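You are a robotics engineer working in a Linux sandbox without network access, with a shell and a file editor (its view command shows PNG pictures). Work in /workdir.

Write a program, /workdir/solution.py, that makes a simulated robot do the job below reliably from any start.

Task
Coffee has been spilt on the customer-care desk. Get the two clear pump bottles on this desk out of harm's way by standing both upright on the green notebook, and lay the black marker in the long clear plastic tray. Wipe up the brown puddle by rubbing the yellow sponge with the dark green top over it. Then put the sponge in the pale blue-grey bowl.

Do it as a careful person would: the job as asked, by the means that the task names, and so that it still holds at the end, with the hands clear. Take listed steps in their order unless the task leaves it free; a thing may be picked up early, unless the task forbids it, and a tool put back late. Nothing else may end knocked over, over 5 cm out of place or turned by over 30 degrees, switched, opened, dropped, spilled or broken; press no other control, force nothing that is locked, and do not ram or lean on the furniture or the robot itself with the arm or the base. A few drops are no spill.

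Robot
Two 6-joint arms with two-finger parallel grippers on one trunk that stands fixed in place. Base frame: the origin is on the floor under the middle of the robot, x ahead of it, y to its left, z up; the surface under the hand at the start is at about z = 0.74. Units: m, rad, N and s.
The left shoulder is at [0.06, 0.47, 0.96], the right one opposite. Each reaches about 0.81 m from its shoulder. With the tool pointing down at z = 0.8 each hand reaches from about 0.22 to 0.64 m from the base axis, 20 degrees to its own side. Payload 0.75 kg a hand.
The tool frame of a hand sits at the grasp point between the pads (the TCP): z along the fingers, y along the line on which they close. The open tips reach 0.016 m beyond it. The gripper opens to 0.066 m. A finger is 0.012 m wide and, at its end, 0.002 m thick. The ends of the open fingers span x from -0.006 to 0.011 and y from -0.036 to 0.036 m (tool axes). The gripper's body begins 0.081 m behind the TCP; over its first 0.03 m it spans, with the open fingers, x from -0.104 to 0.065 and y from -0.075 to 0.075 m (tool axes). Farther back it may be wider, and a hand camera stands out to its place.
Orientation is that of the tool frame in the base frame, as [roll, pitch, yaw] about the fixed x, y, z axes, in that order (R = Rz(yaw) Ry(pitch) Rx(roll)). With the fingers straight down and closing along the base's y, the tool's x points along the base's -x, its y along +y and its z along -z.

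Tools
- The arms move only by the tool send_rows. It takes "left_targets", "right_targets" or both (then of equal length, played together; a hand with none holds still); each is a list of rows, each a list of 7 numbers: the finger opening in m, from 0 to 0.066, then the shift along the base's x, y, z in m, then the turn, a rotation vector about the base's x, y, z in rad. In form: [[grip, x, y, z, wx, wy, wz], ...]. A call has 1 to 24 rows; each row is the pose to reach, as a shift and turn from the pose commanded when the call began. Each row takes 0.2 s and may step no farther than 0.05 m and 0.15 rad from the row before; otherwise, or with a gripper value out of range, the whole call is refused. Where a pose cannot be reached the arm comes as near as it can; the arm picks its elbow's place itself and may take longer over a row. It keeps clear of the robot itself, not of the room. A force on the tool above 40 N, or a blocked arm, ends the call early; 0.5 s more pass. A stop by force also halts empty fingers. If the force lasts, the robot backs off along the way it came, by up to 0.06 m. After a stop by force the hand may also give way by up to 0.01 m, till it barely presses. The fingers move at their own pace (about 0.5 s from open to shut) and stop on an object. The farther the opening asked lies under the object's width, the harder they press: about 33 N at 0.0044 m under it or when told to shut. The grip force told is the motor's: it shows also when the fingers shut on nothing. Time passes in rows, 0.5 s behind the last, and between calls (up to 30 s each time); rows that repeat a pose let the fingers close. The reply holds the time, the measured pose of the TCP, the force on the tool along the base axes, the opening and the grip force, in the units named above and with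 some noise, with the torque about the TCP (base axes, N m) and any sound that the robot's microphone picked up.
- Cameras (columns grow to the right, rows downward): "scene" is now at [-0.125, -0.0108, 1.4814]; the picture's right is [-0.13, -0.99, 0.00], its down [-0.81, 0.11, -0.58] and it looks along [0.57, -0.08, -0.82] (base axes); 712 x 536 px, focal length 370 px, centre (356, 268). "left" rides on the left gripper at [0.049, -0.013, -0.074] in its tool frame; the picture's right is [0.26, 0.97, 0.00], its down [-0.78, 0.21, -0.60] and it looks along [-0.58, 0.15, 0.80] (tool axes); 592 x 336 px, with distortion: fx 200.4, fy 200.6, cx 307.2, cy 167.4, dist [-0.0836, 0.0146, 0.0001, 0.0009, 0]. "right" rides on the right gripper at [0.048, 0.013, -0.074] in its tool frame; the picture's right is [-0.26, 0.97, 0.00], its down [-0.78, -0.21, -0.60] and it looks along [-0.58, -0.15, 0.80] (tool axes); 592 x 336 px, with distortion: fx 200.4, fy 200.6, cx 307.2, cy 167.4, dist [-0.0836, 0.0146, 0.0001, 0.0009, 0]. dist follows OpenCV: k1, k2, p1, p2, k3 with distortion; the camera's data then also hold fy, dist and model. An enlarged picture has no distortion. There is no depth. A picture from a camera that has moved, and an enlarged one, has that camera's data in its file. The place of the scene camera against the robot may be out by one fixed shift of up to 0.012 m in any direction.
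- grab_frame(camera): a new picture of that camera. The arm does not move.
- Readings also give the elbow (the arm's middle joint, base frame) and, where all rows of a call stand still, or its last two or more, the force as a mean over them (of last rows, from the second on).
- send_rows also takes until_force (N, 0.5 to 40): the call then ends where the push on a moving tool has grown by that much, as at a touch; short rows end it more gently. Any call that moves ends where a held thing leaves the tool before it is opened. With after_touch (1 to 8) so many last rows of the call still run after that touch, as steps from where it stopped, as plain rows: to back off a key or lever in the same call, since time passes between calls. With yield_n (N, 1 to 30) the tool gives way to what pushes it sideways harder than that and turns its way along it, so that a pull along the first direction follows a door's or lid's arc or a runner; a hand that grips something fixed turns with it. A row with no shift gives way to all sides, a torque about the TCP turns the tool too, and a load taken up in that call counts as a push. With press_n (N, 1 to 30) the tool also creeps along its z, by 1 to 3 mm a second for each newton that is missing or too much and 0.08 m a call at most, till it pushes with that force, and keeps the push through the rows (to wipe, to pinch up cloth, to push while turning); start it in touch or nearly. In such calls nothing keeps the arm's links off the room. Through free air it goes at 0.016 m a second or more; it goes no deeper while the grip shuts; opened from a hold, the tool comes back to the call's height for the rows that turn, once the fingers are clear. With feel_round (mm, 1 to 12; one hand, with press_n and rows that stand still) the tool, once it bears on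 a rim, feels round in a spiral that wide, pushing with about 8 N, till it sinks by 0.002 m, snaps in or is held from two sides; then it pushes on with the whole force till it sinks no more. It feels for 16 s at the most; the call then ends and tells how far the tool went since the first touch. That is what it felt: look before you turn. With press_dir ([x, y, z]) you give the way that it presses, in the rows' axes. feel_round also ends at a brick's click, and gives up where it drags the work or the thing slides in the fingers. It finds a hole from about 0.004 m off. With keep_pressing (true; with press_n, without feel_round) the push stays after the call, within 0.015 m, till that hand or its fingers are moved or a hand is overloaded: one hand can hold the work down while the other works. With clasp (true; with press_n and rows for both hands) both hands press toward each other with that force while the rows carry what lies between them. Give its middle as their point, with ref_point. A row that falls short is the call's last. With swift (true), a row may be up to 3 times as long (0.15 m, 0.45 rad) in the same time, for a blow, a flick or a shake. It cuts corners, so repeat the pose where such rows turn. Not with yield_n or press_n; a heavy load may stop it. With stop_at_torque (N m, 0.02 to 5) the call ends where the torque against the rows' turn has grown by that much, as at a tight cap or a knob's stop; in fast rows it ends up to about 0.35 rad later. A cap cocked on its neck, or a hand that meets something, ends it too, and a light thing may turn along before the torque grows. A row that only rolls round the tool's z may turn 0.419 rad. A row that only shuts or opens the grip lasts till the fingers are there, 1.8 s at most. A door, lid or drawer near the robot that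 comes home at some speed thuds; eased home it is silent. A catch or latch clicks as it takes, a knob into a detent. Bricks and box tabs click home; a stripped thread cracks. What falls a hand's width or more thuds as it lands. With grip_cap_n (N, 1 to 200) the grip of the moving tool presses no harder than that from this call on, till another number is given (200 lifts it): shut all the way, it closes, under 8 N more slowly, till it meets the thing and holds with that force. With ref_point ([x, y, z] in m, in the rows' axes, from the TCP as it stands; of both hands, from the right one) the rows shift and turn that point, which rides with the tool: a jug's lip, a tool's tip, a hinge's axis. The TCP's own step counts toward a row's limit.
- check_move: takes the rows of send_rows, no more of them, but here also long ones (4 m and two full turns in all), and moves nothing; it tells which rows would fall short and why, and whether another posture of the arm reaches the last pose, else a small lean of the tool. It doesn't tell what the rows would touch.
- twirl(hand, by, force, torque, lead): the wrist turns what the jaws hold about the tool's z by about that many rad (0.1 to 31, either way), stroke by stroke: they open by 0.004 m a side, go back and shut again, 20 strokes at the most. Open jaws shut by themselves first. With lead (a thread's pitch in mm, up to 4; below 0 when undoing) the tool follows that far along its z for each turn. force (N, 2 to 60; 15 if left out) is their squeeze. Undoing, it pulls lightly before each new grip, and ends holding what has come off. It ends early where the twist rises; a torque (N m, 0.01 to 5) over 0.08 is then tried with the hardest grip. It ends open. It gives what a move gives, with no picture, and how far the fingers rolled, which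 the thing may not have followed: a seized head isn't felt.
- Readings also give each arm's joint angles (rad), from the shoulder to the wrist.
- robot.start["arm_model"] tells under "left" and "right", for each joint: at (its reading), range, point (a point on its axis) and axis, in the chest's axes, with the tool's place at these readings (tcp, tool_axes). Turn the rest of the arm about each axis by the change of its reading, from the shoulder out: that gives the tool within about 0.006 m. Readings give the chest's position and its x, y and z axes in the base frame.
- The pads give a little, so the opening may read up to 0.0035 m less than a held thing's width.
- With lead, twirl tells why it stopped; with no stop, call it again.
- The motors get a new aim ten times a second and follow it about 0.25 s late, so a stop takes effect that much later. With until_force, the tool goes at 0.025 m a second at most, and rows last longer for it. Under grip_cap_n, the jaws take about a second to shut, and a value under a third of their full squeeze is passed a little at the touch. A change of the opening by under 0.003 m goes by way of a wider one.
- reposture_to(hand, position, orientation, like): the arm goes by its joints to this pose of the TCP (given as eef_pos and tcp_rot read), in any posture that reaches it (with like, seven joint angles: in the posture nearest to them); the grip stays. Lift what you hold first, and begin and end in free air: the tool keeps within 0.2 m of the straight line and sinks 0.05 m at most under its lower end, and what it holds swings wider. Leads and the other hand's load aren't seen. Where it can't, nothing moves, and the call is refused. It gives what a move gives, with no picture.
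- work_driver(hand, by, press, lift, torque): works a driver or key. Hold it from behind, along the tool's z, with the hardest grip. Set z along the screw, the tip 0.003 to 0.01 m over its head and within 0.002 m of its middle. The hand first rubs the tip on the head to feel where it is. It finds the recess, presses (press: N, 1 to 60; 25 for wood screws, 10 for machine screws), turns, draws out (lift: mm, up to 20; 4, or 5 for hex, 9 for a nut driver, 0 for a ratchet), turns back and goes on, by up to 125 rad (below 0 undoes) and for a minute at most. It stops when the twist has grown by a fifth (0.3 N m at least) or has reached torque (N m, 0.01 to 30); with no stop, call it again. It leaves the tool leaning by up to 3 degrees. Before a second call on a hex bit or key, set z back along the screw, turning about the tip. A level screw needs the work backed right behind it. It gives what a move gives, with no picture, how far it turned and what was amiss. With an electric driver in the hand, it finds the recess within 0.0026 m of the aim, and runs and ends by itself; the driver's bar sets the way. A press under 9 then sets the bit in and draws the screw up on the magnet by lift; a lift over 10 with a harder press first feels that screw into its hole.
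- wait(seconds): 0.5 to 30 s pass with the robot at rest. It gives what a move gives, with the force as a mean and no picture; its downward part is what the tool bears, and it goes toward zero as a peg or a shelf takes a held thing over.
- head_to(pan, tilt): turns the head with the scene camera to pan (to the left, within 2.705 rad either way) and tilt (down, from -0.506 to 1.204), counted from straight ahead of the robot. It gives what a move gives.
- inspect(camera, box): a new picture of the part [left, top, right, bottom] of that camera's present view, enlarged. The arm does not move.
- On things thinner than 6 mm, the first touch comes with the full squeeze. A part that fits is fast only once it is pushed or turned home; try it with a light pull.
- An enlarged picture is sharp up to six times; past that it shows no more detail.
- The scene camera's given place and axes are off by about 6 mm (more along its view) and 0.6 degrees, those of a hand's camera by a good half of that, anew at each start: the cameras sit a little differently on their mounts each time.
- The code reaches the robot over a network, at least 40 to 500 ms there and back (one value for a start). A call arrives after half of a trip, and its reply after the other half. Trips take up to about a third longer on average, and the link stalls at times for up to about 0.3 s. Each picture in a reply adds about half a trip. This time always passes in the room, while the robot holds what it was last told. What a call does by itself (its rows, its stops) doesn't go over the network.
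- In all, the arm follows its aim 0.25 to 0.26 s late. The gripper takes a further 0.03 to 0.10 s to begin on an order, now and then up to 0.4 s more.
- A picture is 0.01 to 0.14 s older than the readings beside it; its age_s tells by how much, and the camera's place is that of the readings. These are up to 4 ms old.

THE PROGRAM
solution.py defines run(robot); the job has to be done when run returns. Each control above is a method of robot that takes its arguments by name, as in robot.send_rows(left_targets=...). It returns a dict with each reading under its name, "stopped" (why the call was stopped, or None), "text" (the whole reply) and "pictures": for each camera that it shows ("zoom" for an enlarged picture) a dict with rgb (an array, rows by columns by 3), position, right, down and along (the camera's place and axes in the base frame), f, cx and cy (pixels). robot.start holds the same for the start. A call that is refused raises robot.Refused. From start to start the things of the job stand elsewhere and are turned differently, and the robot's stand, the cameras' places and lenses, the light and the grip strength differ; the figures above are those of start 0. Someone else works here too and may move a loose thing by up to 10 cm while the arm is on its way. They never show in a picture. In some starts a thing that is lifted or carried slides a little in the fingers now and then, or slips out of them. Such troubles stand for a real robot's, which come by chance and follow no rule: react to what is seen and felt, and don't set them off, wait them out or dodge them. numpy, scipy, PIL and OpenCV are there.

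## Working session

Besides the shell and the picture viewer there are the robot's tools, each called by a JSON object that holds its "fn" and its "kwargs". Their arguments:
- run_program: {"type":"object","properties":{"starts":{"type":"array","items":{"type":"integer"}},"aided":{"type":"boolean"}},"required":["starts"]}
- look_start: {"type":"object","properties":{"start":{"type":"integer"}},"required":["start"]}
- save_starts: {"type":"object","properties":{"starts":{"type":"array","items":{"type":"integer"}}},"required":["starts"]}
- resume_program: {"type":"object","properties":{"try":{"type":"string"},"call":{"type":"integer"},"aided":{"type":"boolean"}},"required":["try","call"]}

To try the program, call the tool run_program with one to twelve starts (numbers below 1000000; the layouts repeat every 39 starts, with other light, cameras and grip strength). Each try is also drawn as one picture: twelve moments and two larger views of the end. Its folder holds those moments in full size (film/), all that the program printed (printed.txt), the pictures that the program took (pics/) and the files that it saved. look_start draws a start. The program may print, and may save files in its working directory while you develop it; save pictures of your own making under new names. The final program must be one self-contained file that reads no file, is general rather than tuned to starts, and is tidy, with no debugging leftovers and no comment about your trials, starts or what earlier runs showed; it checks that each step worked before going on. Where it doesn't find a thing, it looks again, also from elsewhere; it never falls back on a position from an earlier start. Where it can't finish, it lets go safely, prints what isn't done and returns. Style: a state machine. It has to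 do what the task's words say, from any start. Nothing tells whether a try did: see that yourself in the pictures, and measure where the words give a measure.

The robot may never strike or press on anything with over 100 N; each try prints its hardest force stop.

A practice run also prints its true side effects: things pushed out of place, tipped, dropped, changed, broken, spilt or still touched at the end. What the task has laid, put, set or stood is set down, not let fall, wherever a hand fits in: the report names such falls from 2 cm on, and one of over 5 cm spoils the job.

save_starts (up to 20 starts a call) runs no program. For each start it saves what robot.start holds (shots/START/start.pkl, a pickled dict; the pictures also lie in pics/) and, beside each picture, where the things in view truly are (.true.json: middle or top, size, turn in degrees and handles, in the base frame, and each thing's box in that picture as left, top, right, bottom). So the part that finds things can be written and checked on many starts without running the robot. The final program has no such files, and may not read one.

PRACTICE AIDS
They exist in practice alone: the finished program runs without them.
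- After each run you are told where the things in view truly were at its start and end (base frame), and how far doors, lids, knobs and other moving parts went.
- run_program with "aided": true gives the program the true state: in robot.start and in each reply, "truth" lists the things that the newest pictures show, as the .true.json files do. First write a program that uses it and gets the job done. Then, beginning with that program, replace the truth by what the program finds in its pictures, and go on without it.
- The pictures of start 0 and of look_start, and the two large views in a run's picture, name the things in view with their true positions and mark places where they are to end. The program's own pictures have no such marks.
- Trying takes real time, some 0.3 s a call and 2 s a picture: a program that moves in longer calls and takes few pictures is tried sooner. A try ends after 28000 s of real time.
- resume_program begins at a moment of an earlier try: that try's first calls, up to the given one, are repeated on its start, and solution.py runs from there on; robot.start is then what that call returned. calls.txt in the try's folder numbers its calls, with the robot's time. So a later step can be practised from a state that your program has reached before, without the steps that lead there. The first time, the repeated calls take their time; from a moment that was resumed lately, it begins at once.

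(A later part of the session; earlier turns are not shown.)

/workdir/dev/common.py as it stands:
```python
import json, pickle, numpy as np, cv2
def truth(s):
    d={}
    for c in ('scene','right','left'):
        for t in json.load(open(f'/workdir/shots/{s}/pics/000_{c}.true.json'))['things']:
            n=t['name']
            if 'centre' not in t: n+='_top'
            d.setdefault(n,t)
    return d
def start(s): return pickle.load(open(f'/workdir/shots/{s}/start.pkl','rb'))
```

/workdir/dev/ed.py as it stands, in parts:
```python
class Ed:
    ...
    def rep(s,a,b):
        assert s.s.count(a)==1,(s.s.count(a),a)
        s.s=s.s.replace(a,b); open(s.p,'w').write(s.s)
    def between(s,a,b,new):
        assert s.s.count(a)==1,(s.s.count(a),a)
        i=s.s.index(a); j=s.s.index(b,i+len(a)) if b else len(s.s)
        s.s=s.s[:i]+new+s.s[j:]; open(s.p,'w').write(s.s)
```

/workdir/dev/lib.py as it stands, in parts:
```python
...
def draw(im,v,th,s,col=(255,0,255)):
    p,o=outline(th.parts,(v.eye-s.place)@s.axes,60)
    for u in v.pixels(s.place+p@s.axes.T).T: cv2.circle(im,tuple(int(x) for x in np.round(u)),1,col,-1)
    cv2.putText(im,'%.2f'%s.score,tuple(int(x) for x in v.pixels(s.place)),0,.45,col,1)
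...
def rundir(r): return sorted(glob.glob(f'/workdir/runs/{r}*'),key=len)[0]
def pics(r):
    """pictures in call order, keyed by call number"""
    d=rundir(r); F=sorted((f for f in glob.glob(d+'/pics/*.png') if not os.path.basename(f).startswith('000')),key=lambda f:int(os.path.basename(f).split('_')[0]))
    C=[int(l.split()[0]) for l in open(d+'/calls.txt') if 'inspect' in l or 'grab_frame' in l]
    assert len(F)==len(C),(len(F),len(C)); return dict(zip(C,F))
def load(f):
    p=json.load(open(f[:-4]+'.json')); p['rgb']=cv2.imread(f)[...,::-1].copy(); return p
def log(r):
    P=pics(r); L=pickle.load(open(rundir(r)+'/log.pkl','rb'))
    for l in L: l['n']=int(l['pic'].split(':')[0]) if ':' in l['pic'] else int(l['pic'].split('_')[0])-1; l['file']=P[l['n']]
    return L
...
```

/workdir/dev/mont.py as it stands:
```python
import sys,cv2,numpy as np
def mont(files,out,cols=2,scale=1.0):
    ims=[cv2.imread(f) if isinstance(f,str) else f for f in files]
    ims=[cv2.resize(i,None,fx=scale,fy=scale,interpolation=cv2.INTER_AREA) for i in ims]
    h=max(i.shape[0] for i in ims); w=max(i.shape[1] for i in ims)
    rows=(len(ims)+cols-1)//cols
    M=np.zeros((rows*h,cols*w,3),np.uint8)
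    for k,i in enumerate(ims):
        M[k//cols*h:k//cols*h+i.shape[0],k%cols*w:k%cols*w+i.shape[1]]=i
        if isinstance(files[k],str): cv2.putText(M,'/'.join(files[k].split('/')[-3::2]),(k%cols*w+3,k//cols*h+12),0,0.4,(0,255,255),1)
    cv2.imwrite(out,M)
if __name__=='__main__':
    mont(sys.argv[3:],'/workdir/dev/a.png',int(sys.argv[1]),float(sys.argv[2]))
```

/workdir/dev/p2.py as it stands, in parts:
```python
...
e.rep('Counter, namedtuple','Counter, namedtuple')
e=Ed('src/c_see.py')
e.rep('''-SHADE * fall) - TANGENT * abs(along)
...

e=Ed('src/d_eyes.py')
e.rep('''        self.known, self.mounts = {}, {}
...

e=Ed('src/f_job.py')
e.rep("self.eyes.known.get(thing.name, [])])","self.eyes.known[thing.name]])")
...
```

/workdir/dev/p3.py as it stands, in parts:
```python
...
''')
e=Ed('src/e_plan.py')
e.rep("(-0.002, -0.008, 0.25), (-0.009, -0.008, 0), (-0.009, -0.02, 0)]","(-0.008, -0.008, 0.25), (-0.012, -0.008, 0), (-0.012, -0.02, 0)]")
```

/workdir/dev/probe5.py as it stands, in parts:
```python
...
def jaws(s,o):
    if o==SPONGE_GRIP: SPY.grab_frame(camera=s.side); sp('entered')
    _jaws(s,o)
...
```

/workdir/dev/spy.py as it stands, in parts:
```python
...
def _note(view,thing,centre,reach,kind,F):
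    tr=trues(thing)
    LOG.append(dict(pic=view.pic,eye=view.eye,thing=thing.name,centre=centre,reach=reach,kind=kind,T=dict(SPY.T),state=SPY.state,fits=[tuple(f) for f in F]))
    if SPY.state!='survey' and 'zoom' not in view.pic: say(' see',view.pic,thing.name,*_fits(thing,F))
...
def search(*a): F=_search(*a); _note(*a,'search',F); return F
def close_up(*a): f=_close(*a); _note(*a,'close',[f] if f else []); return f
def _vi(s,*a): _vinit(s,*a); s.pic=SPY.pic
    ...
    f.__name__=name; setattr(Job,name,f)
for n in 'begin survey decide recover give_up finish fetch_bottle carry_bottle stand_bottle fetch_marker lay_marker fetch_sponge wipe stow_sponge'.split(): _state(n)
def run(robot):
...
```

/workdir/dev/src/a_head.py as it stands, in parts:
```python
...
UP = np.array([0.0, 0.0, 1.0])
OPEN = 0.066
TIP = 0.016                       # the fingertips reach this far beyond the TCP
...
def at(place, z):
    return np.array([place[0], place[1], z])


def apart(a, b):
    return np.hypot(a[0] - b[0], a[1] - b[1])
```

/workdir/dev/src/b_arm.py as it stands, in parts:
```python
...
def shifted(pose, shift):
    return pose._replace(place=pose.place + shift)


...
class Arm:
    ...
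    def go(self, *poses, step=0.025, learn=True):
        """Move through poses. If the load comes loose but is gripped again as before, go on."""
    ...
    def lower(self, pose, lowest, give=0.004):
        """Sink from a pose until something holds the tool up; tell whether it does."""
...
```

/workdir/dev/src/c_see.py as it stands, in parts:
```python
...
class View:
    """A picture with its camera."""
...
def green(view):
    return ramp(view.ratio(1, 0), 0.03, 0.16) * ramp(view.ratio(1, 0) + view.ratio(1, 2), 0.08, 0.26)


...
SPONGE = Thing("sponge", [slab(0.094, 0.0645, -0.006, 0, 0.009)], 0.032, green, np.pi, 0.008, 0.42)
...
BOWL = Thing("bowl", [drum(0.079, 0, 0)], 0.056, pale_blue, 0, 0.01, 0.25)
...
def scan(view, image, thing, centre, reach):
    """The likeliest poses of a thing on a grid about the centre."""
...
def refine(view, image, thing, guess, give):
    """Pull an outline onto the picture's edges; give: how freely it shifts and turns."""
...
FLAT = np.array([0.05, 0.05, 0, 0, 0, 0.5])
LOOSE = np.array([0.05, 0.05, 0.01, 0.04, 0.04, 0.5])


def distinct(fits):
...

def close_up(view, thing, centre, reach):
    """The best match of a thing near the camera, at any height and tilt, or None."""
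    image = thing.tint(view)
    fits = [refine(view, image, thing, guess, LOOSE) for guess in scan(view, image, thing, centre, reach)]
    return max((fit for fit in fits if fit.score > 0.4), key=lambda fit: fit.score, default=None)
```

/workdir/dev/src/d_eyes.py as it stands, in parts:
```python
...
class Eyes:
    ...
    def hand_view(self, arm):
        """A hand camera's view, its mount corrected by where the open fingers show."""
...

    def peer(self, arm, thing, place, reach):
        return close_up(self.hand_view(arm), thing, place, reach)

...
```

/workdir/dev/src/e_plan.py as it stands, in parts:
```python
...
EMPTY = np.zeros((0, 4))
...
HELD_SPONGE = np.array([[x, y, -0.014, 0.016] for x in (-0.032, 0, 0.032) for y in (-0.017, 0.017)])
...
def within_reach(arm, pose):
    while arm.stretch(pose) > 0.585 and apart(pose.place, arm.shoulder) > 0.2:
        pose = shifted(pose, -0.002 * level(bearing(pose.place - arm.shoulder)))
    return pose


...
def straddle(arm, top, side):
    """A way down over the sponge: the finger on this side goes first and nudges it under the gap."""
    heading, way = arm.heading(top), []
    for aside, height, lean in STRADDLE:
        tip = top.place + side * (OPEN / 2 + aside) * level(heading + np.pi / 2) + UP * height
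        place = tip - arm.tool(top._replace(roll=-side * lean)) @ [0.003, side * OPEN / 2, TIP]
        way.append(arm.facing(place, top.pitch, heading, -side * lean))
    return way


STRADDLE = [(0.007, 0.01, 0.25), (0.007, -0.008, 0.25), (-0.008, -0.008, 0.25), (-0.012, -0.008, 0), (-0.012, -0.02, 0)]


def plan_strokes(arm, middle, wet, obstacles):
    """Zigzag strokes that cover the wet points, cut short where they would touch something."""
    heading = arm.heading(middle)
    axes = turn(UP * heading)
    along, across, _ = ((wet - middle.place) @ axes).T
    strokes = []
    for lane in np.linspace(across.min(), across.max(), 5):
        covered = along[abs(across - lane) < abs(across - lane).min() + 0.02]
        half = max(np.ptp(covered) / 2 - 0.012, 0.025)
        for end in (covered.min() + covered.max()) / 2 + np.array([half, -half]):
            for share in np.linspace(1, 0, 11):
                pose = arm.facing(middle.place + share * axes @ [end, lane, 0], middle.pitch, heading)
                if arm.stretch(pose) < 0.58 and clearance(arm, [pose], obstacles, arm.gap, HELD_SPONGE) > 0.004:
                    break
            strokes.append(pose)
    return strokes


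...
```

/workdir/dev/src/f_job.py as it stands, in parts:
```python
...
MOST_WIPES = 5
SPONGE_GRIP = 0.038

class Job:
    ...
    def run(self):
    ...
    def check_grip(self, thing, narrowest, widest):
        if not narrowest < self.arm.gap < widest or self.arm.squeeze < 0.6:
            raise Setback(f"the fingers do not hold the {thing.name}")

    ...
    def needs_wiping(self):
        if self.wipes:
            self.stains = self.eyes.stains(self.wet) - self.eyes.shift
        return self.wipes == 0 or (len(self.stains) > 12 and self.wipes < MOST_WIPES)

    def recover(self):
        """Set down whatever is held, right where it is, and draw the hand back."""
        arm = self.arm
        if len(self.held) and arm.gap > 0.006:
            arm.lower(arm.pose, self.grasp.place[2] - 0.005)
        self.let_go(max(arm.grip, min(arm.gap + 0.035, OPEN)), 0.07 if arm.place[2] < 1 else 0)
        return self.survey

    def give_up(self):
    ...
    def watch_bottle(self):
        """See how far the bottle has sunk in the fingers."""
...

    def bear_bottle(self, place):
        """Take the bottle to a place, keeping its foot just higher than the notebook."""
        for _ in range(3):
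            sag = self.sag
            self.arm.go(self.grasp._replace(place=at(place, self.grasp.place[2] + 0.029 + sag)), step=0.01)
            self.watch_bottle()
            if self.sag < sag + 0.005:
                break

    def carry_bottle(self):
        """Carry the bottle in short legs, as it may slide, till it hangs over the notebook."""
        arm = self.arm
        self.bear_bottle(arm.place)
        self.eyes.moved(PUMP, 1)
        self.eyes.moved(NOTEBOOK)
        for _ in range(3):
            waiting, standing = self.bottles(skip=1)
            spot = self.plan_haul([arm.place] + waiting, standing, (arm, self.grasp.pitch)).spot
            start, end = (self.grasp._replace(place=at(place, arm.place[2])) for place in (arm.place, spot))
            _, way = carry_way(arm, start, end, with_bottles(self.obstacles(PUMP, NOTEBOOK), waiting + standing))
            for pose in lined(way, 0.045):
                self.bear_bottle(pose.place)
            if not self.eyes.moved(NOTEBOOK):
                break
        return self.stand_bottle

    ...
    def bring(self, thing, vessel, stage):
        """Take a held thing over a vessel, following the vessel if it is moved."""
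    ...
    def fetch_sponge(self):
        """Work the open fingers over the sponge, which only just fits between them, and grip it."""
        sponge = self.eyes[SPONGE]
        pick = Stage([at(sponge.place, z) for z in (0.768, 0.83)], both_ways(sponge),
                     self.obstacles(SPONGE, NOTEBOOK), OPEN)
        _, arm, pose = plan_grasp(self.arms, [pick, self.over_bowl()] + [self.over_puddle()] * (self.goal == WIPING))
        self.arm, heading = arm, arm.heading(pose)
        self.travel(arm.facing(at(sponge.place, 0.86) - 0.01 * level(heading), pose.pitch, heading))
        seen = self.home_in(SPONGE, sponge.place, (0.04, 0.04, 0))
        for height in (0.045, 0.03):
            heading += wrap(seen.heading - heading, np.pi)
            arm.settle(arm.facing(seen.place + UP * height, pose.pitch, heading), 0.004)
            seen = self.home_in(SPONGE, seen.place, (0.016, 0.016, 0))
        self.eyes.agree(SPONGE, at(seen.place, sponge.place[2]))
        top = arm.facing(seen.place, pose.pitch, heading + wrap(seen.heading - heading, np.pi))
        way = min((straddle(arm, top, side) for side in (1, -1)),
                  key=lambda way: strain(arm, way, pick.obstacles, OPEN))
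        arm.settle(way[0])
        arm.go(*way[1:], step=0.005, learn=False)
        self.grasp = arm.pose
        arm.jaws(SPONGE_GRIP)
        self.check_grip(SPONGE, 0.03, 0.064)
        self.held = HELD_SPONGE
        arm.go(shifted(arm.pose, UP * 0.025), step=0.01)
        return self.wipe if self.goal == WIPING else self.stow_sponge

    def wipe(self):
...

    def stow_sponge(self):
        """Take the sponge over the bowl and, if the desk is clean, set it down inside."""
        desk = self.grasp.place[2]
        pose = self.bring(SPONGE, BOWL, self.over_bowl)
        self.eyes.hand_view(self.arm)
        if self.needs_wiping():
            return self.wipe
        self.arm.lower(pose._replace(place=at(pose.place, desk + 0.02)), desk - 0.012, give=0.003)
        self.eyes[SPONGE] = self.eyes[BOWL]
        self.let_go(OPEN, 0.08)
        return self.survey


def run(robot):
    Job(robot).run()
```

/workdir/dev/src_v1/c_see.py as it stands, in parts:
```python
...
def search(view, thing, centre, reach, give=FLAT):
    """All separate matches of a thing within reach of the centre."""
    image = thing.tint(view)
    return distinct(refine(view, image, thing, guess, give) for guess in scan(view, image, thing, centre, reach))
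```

```bash
cd /workdir/dev && sed -n '/^def leave/,/^def run/p' probe1.py; for r in 014 015 017; do for d in ../runs/${r}_*/; do echo "== $d"; grep -E "SP (left|lifted|TIPPED)|LEAVE|VARIANT|leave" $d/out.txt | cut -c1-110 | head -12; done; done | head -70
```

```text
def leave(J,mode):
    a=J.arm; J.held=EMPTY; a.go(a.pose,learn=False); a.jaws(OPEN); p=a.pose
    if mode==0: a.go(shifted(p,UP*.03),step=.012)
    if mode==1: a.go(shifted(p,UP*.03),step=.001)
    if mode==2: a.go(*[shifted(p,UP*.005*k)._replace(roll=.15*(-1)**k) for k in range(5)],shifted(p,UP*.03),step=.012)
    f=J.eyes.peer(a,SPONGE,a.place-UP*.012,(.016,.016,.016)); t=SPY.T['sponge']
    say('SP EXIT',mode,'z',t['centre'][2],t['top_z'],'seen',f and (round(f.score,2),round(a.place[2]-f.place[2],4),round(np.degrees(np.arccos(f.axes[2,2])),1)))
    for k in range(3):
        if SPY.T['sponge']['top_z']<.776: break
        SPY.wait(seconds=1.5); SPY.grab_frame(camera=a.side); sp('waited')
    if SPY.T['sponge']['top_z']>.776: a.go(p,step=.01,learn=False); a.go(*[shifted(p,UP*.005*k)._replace(roll=.15*(-1)**k) for k in range(5)],shifted(p,UP*.03),step=.012)
    a.go(shifted(p,UP*.08),step=.012)
Arm.jaws=_jaws
def run(robot):
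== ../runs/014_start17/
6 VARIANT (0, 0, 0, 0)
== ../runs/014_start2/
6 VARIANT (0, 0, 0, 0)
== ../runs/014_start26/
7 VARIANT (0, 0, 0, 0)
== ../runs/014_start3/
7 VARIANT (0, 0, 0, 0)
== ../runs/015_start17/
6 VARIANT (0, 0, 0, 0)
19 SP lifted [0.34, -0.122, 0.774] top 0.793 z [0.762 0.761 0.761 0.763] h87
24 VARIANT (0, 0, 0, 0.35)
37 SP lifted [0.323, -0.12, 0.776] top 0.794 z [0.763 0.763 0.764 0.765] h86
42 VARIANT (0.004, 0, 0, 0)
55 SP lifted [0.335, -0.12, 0.772] top 0.803 z [0.768 0.767 0.778 0.778] h88
60 SP TIPPED [0.35, -0.123, 0.811] top 0.85 z [0.799 0.82  0.823 0.8  ] h84
== ../runs/015_start2/
6 VARIANT (0, 0, 0, 0)
== ../runs/015_start26/
7 VARIANT (0, 0, 0, 0)
21 SP lifted [0.303, 0.098, 0.777] top 0.795 z [0.764 0.764 0.764 0.765] h51
26 SP TIPPED [0.31, 0.095, 0.811] top 0.838 z [0.819 0.809 0.802 0.812] h59
== ../runs/015_start3/
7 VARIANT (0, 0, 0, 0)
20 SP lifted [0.301, -0.081, 0.777] top 0.795 z [0.764 0.764 0.765 0.765] h175
25 VARIANT (0, 0, 0, 0.35)
38 SP lifted [0.301, -0.07, 0.779] top 0.796 z [0.766 0.766 0.766 0.765] h175
43 VARIANT (0.004, 0, 0, 0)
56 SP lifted [0.301, -0.101, 0.778] top 0.796 z [0.765 0.765 0.766 0.766] h173
61 VARIANT (-0.004, 0, 0, 0)
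74 SP lifted [0.299, -0.094, 0.78] top 0.797 z [0.766 0.767 0.767 0.767] h172
79 SP TIPPED [0.299, -0.081, 0.817] top 0.836 z [0.806 0.825 0.827 0.808] h177
== ../runs/017_start17/
6 VARIANT (0, 0, 0, 0)
18 SP lifted [0.343, -0.121, 0.777] top 0.794 z [0.764 0.763 0.763 0.765] h87
25 VARIANT (0.004, 0, 0, 0)
37 SP lifted [0.336, -0.127, 0.776] top 0.793 z [0.764 0.762 0.762 0.764] h88
44 VARIANT (-0.004, 0, 0, 0)
58 SP lifted [0.345, -0.122, 0.776] top 0.794 z [0.764 0.763 0.764 0.764] h86
73 VARIANT (0, 0.004, 0, 0)
85 SP lifted [0.342, -0.119, 0.774] top 0.793 z [0.763 0.786 0.762 0.763] h89
92 VARIANT (0, -0.004, 0, 0)
106 SP lifted [0.345, -0.117, 0.778] top 0.794 z [0.765 0.79  0.765 0.765] h86
113 VARIANT (0, 0, 0.1, 0)
125 SP lifted [0.344, -0.12, 0.776] top 0.794 z [0.765 0.763 0.763 0.763] h89
== ../runs/017_start2/
6 VARIANT (0, 0, 0, 0)
22 SP lifted [0.3, 0.007, 0.777] top 0.794 z [0.763 0.789 0.764 0.765] h122
29 VARIANT (0.004, 0, 0, 0)
45 SP lifted [0.305, 0.005, 0.776] top 0.793 z [0.763 0.762 0.764 0.764] h124
52 VARIANT (-0.004, 0, 0, 0)
65 SP lifted [0.297, -0.004, 0.776] top 0.793 z [0.788 0.788 0.764 0.764] h124
71 VARIANT (0, 0.004, 0, 0)
85 SP lifted [0.299, -0.004, 0.776] top 0.795 z [0.763 0.763 0.765 0.765] h123
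94 VARIANT (0, -0.004, 0, 0)
109 SP lifted [0.298, 0.001, 0.776] top 0.793 z [0.763 0.762 0.763 0.763] h123
116 VARIANT (0, 0, 0.1, 0)
132 SP lifted [0.301, -0.004, 0.779] top 0.795 z [0.766 0.791 0.766 0.766] h124
== ../runs/017_start26/
7 VARIANT (0, 0, 0, 0)
19 SP lifted [0.3, 0.099, 0.777] top 0.795 z [0.764 0.765 0.765 0.765] h52
26 VARIANT (0.004, 0, 0, 0)
37 SP lifted [0.31, 0.096, 0.778] top 0.796 z [0.765 0.766 0.765 0.766] h51
44 VARIANT (-0.004, 0, 0, 0)
55 SP lifted [0.3, 0.096, 0.778] top 0.796 z [0.765 0.766 0.766 0.765] h52
70 VARIANT (0, 0.004, 0, 0)
81 SP lifted [0.3, 0.092, 0.778] top 0.797 z [0.766 0.766 0.767 0.766] h61
88 VARIANT (0, -0.004, 0, 0)
99 SP lifted [0.301, 0.092, 0.781] top 0.798 z [0.768 0.769 0.769 0.794] h64
115 SP TIPPED [0.313, 0.084, 0.818] top 0.839 z [0.812 0.807 0.824 0.829] h69
```

```bash
cd /workdir/dev && cat > t20.py <<'E'
from lib import *
import lib
rows=[]
for r in ['017_start17','017_start2','017_start26','018_start26','018_start3','020_start26','020_start3','021_start17','021_start2','021_start3']:
    d=rundir(r)
    if not os.path.exists(d+'/log.pkl'): print(r,'nolog',os.listdir(d)); continue
E
python t20.py; ls ../runs/018_start26/pics | head; head -c 600 ../runs/018_start26/pics/$(ls ../runs/018_start26/pics | grep json | tail -1)
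```

```text
017_start17 nolog ['film', 'calls.txt', 'solution.py', 'printed.txt', 'out.txt', 'pics', 'film.png']
017_start2 nolog ['film', 'calls.txt', 'solution.py', 'printed.txt', 'out.txt', 'pics', 'film.png']
017_start26 nolog ['film', 'calls.txt', 'solution.py', 'printed.txt', 'out.txt', 'pics', 'film.png']
018_start26 nolog ['film', 'calls.txt', 'solution.py', 'printed.txt', 'out.txt', 'pics', 'film.png']
018_start3 nolog ['film', 'calls.txt', 'solution.py', 'printed.txt', 'out.txt', 'pics', 'film.png']
020_start26 nolog ['film', 'calls.txt', 'solution.py', 'printed.txt', 'out.txt', 'pics', 'film.png']
020_start3 nolog ['film', 'calls.txt', 'solution.py', 'printed.txt', 'out.txt', 'pics', 'film.png']
021_start17 nolog ['film', 'calls.txt', 'solution.py', 'printed.txt', 'out.txt', 'pics', 'film.png']
021_start2 nolog ['film', 'calls.txt', 'solution.py', 'printed.txt', 'out.txt', 'pics', 'film.png']
021_start3 nolog ['film', 'calls.txt', 'solution.py', 'printed.txt', 'out.txt', 'pics', 'film.png']
000_left.json
000_left.png
000_right.json
000_right.png
000_scene.json
000_scene.png
001_left.json
001_left.png
005_right.json
005_right.png
{"position": [0.3321, 0.1342, 0.8738], "right": [0.9045, -0.4264, 0.0025], "down": [-0.3426, -0.7232, 0.5997], "along": [-0.2539, -0.5433, -0.8002], "f": 200.4, "cx": 307.2, "cy": 167.4, "fy": 200.6, "dist": [-0.0836, 0.0146, 0.0001, 0.0009, 0], "model": "radial", "age_s": 0.025}
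```

```bash
cd /workdir/dev && cat > t20.py <<'E'
from lib import *
import re
def tcp(p,side):
    A=np.array([p['right'],p['down'],p['along']]).T; s=1 if side=='left' else -1
    C=np.array([[.26*s,.97,0],[-.78,.21*s,-.6],[-.58,.15*s,.8]]).T; u,_,v=np.linalg.svd(A@C.T); R=u@v
    return np.array(p['position'])-R@[.0485,-.013*s,-.074],R
D=[]
for r in ['017_start17','017_start2','017_start26','018_start26','018_start3','021_start17','021_start2','021_start3']:
    P=pics(r)
    for l in open(rundir(r)+'/out.txt'):
        w=l.split()
        if 'CYCLE' in l: D.append((r,int(w[0]),float(w[-1]),P[int(w[0])]))
        if 'SP EXIT' in l: D.append((r,int(w[0]),float(w[6]),P[int(w[0])]))
FREE=np.array([.05,.05,.05,.5,.5,.5]); ims=[]
for r,n,top,f in sorted(D,key=lambda d:d[2]):
    p=load(f); v=View(p); place,R=tcp(p,'left' if 'left' in f else 'right'); im=green(v)
    G=scan(v,im,SPONGE,at(place,.78),(.024,.024,.016))
    F=[refine(v,im,SPONGE,refine(v,im,SPONGE,g,FREE),FREE) for g in G]
    if not F: print(r,n,top,'none'); continue
    s=max(F,key=lambda s:s.score); hi=s.place[2]+abs(s.axes[2,1])*.032
    print(r,n,top,'%.2f'%s.score,'below tips: mid %.0f edge %.0f'%(1000*(place[2]-TIP-s.place[2]),1000*(place[2]-TIP-hi)),'true %.0f'%(1000*(place[2]-TIP-top)),np.round(np.degrees(s.axes[2,:2])))
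    if top>.775 or len(ims)<3:
        i=cv2.imread(f); draw(i,v,SPONGE,s); cv2.putText(i,str(top),(5,25),0,.9,(0,255,255),2); ims.append(i)
mont(ims[:3]+ims[3::3][:9],'a.png',3,.9)
E
python t20.py | awk '{print}' | cut -c5- | (head -14; echo ...; tail -40)
```

```text
start17 24 0.772 0.96 below tips: mid 7 edge 7 true 7 [0. 0.]
start17 43 0.772 0.96 below tips: mid 9 edge 9 true 9 [0. 0.]
start17 91 0.772 0.96 below tips: mid 16 edge 15 true 15 [0. 0.]
start17 112 0.772 0.96 below tips: mid 4 edge 4 true 3 [0. 0.]
start17 130 0.772 0.96 below tips: mid 6 edge 5 true 5 [ 1. -0.]
start17 151 0.772 0.96 below tips: mid 6 edge 5 true 5 [ 0. -1.]
start2 28 0.772 0.96 below tips: mid 7 edge 5 true 6 [2. 3.]
start2 51 0.772 0.96 below tips: mid 11 edge 10 true 10 [2. 3.]
start2 70 0.772 0.96 below tips: mid 9 edge 7 true 7 [2. 4.]
start2 93 0.772 0.96 below tips: mid 14 edge 12 true 12 [2. 3.]
start2 115 0.772 0.96 below tips: mid 9 edge 7 true 8 [2. 3.]
start2 228 0.772 0.96 below tips: mid 9 edge 8 true 8 [2. 3.]
start26 25 0.772 0.96 below tips: mid 13 edge 13 true 15 [-3.  1.]
start26 43 0.772 0.96 below tips: mid 13 edge 12 true 14 [-2.  1.]
...
10.]
```

View /workdir/dev/a.png

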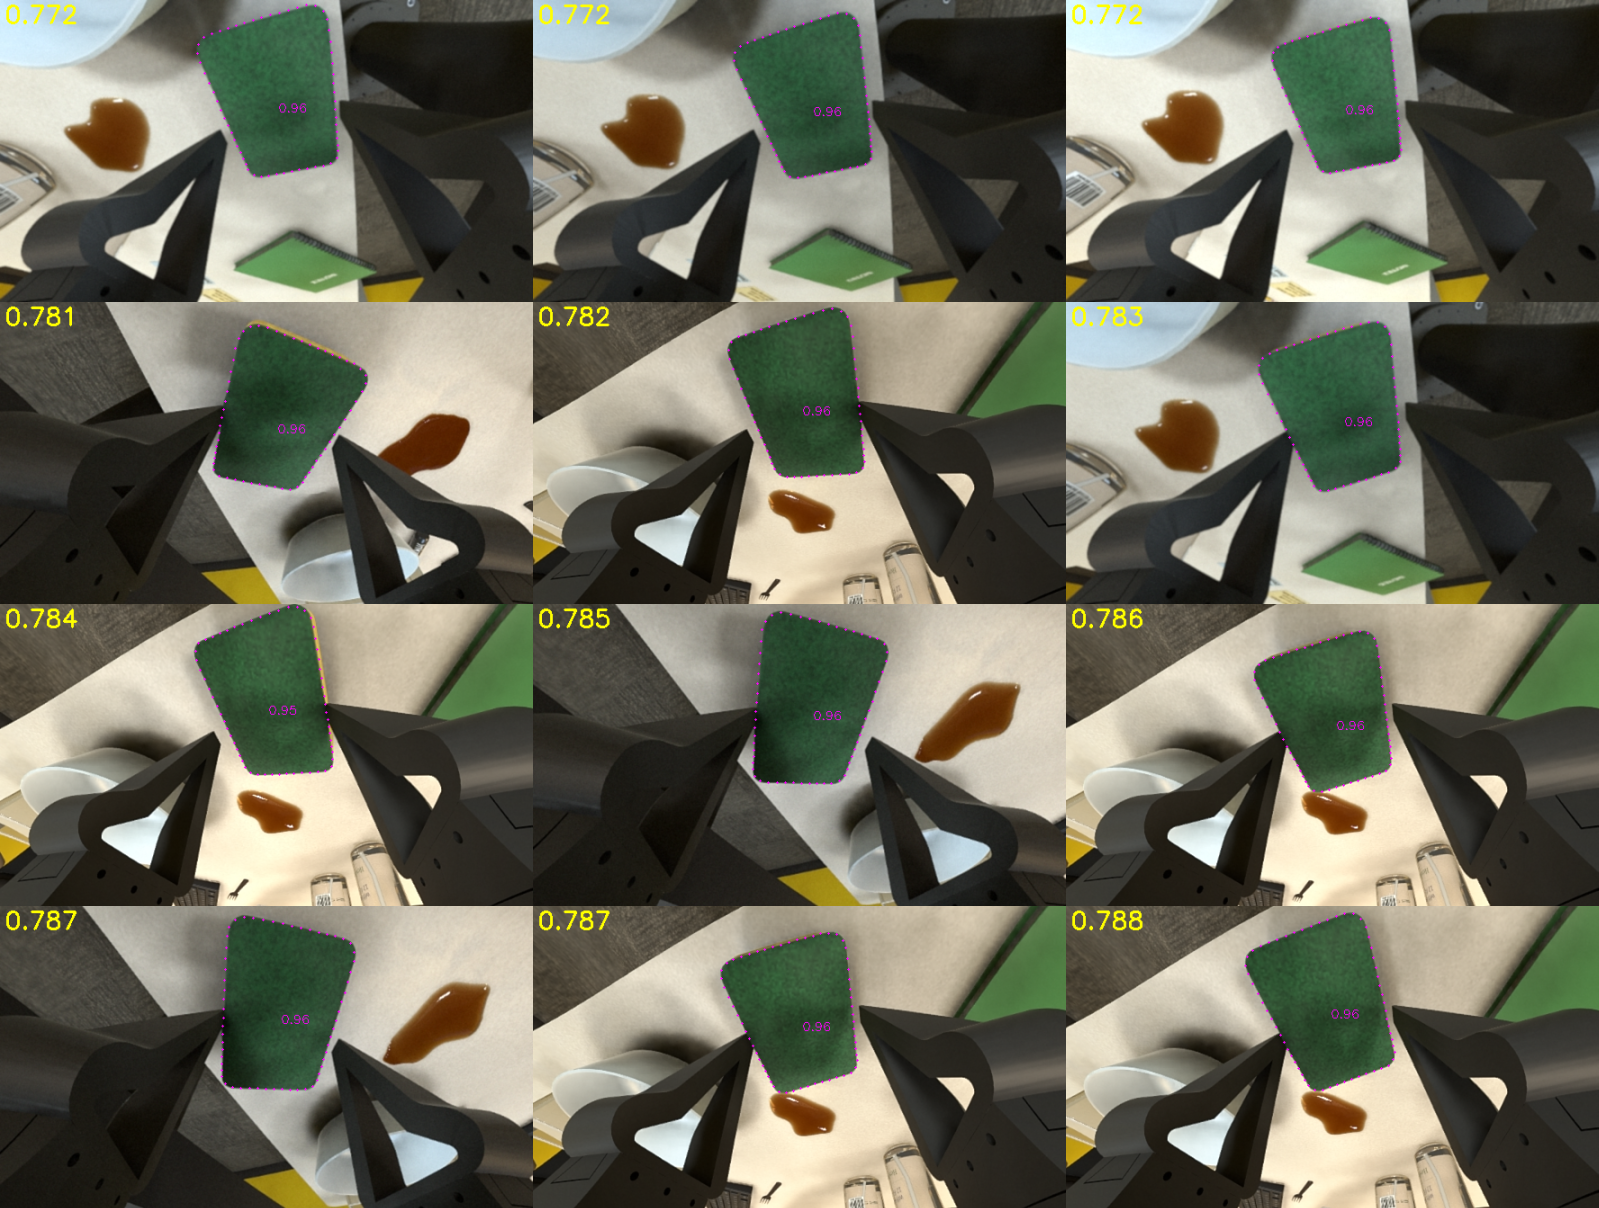

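```bash
cd /workdir/dev && python t20.py > /tmp/o.txt; awk '$3<0.775{printf "%s/%s ",$10,$12}' /tmp/o.txt; echo; awk '$3>=0.775{printf "%s/%s(%s) ",$10,$12,$4}' /tmp/o.txt
```

```text
7/7 9/9 15/15 4/3 5/5 5/5 5/6 10/10 7/7 12/12 7/8 8/8 13/15 12/14 12/14 10/12 9/11 11/14 12/14 11/12 11/13 13/15 16/12 16/12 15/10 13/9 7/7 7/7 9/9 10/9 9/8 8/8 10/5 
-2/-3(0.96) -2/-3(0.96) -3/-2(0.96) 2/-3(0.96) 2/-3(0.96) -2/-4(0.96) -2/-3(0.96) -3/-2(0.96) -1/-3(0.96) 2/-3(0.95) -3/-2(0.96) 3/-5(0.96) -1/-1(0.96) 2/-3(0.95) -2/-3(0.96) 2/-5(0.96) 2/-6(0.96) 2/-6(0.96) -1/-4(0.96) 3/-6(0.96) 3/-5(0.96) 2/-6(0.96) 2/-6(0.96) 3/-6(0.96) 3/-6(0.96) -3/-5(0.96) -3/-7(0.96) -13/-11(0.96) -5/-12(0.96) -26/-25(0.35) 
```

```bash
cd /workdir/dev && cp -r src src_v3 && python - <<'E'
from ed import Ed
e=Ed('src/f_job.py')
e.rep("SPONGE_GRIP = 0.038","SPONGE_GRIP = 0.046")
e.between("    def bear_bottle(","    def carry_bottle",'''    def bear_bottle(self, place):
        """Take the bottle to a place, keeping its foot just higher than the notebook."""
        arm = self.arm
        for _ in range(4):
            sag, height = self.sag, self.grasp.place[2] + 0.029 + self.sag
            with suppress(Slip):
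                arm.go(*(self.grasp._replace(place=at(corner, height)) for corner in (arm.place, place)), step=0.01)
            self.watch_bottle()
            if self.sag < sag + 0.005 and apart(arm.place, place) < 0.01:
                break

''')
e.rep('''        arm.jaws(SPONGE_GRIP)
        self.check_grip(SPONGE, 0.03, 0.064)
        self.held = HELD_SPONGE
''','''        self.held = HELD_SPONGE
        arm.jaws(SPONGE_GRIP)
        self.check_grip(SPONGE, 0.03, 0.064)
''')
e.between("    def stow_sponge(","def run(robot)",'''    def stow_sponge(self):
        """Take the sponge over the bowl and, if the desk is clean, set it down inside."""
        desk = self.grasp.place[2]
        pose = self.bring(SPONGE, BOWL, self.over_bowl)
        if self.needs_wiping():
            return self.wipe
        self.arm.lower(pose._replace(place=at(pose.place, desk + 0.02)), desk - 0.012, give=0.003)
        self.eyes[SPONGE] = self.eyes[BOWL]
        return self.shed_sponge

    def shed_sponge(self):
        """Rock the open fingers off the sponge, and again if it clings to one of them."""
        arm, low = self.arm, self.arm.pose
        self.held = EMPTY
        arm.jaws(OPEN)
        rocking = [shifted(low, UP * 0.005 * k)._replace(roll=0.15 * (-1) ** k) for k in range(5)]
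        for _ in range(8):
            arm.go(low, *rocking, shifted(low, UP * 0.042), step=0.012)
            seen = self.eyes.peer(arm, SPONGE, low.place + UP * 0.01, (0.024, 0.024, 0.016), TUMBLING)
            if seen and seen.place[2] + 0.032 * abs(seen.axes[2, 1]) < arm.place[2] - TIP - 0.009:
                break
        arm.go(within_reach(arm, shifted(low, UP * 0.08)), step=0.012)
        return self.survey


''')
e.rep('''            arm.lower(arm.pose, self.grasp.place[2] - 0.005)
''','''            arm.lower(arm.pose, self.grasp.place[2] - 0.005)
            if self.held is HELD_SPONGE:
                return self.shed_sponge
''')
e.rep("if len(self.held) and arm.gap > 0.006:","if len(self.held) and arm.gap > 0.006 and arm.squeeze > 0.6:")
e=Ed('src/c_see.py')
e.rep("LOOSE = np.array([0.05, 0.05, 0.01, 0.04, 0.04, 0.5])\n","LOOSE = np.array([0.05, 0.05, 0.01, 0.04, 0.04, 0.5])\nTUMBLING = np.array([0.05, 0.05, 0.05, 0.5, 0.5, 0.5])\n")
e.rep("def close_up(view, thing, centre, reach):","def close_up(view, thing, centre, reach, give):")
e.rep("guess, LOOSE) for guess","guess, give) for guess")
e=Ed('src/d_eyes.py')
e.rep('''    def peer(self, arm, thing, place, reach):
        return close_up(self.hand_view(arm), thing, place, reach)''','''    def peer(self, arm, thing, place, reach, give=LOOSE):
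        return close_up(self.hand_view(arm), thing, place, reach, give)''')
e=Ed('src/e_plan.py')
e.between("STRADDLE = [","def plan_strokes","")
e.rep("    for aside, height, lean in STRADDLE:\n","""    for aside, height, lean in [(0.007, 0.01, 0.25), (0.007, -0.008, 0.25), (-0.008, -0.008, 0.25),
                                (-0.012, -0.008, 0.0), (-0.012, -0.02, 0.0)]:
""")
e=Ed('spy.py')
e.rep("_note(*a,'close',","_note(*a[:4],'close',")
e.rep("wipe stow_sponge'.split(): _state","wipe stow_sponge shed_sponge'.split(): _state")
E
sh build.sh; sed -n 1,200p fake.py | head -60; timeout 500 python fake.py 3 | tail -5
```

```text
"""offline smoke test of ../solution.py: toy kinematics, toy perception"""
import sys,os,copy,numpy as np
from scipy.spatial.transform import Rotation as Ro
sys.path.insert(0,'/workdir/dev')
from common import truth,start
s=int(sys.argv[1]) if len(sys.argv)>1 else 3
S,T=start(s),truth(s); os.makedirs('/tmp/fake',exist_ok=True); os.chdir('/tmp/fake')
G={}; exec(compile(open('/workdir/solution.py').read(),'solution.py','exec'),G); globals().update({k:G[k] for k in 'Sighting turn UP at apart bearing'.split()})
k=np.array(T['sponge']['corners']); d=max(k[1]-k[0],k[2]-k[1],key=lambda d:np.hypot(*d[:2]))
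mk=lambda n,z,dd=0:[at(T[n]['centre'],z),turn(UP*np.radians(T[n].get('yaw',0)+dd))]
W=dict(bottle=[mk('front sanitizer bottle',.91),mk('back sanitizer bottle',.91)],notebook=[mk('notebook',.752,90)],marker=[mk('marker',.749,90)],tray=[mk('acrylic pen tray',.788)],sponge=[mk('sponge',.772,np.degrees(bearing(d)))],bowl=[mk('plastic bowl',.796)])
def fs(v,th,c,r,*a): return [Sighting(p.copy(),x,.9) for p,x in W.get(th.name,[]) if apart(p,c)<np.max(r)*1.3+.02]
def fc(v,th,c,r,*a): return (fs(v,th,c,r) or [None])[0]
def fr(v,im,th,g,give): return g._replace(score=.9*any(apart(p,g.place)<.004 for p,_ in W.get(th.name,[])))
pud=W['tray'][0][0]+W['tray'][0][1]@[-.028,-.3,0]
def fp(*a): return G['desk_grid'](pud,.035,.002).reshape(-1,3)
for n,m,f in (('search','_search',fs),('close_up','_close',fc),('puddle_in','_pud',fp),('refine','',fr),('vetted','',lambda v,i,t,f:f)): G[m if m in G else n]=f
G['Eyes'].stains=lambda s,w:w[:0]
class Robot:
    class Refused(Exception): pass
    def __init__(r): r.start=dict(S,truth=list(T.values())); r.x=dict(r.start,text='',stopped=None); r.held=None; r.n=0
    def send_rows(r,**k):
        r.n+=1; side='left' if 'left_targets' in k else 'right'; R=np.array(k[side+'_targets']); D=np.diff(np.vstack([R[0]*0,R]),axis=0)
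        assert len(R)<=24 and np.linalg.norm(D[:,1:4],axis=1).max()<=.05 and 0<=R[:,0].min() and R[:,0].max()<=.066
        x=r.x; p=np.array(x[side+'_eef_pos']); dR=Ro.from_rotvec(R[-1,4:]); q=p+R[-1,1:4]; x[side+'_eef_pos']=q; x[side+'_tcp_rot']=(dR*Ro.from_euler('xyz',x[side+'_tcp_rot'])).as_euler('xyz'); g=R[-1,0]
        if r.held: o=r.held[0]; o[0]=q+dR.apply(o[0]-p); o[1]=dR.as_matrix()@o[1]
        if r.held and g>r.held[1]: r.held[0][0][2]=r.held[2]; r.held=None
        for n,w in (('bottle',.031),('marker',.0157),('sponge',.061)):
            for o in W[n]:
                if not r.held and g<w and np.linalg.norm(o[0]-q)<.025: r.held=o,w,o[0][2]
        x[side+'_finger_gap']=r.held[1] if r.held else g; x[side+'_gripper_force']=7 if r.held else 0; x['time']+=len(R)*.2+.8
        return dict(x)
    def reposture_to(r,**k): return dict(r.x)
    head_to=wait=reposture_to
    def grab_frame(r,camera): return dict(pictures={camera:S['pictures'][camera]})
    def inspect(r,camera,box): return dict(pictures={'zoom':S['pictures'][camera]})
R=Robot(); G['run'](R); print('ok',R.n,'moves',round(R.x['time']),'s')
The job is done.
ok 167 moves 450 s
```

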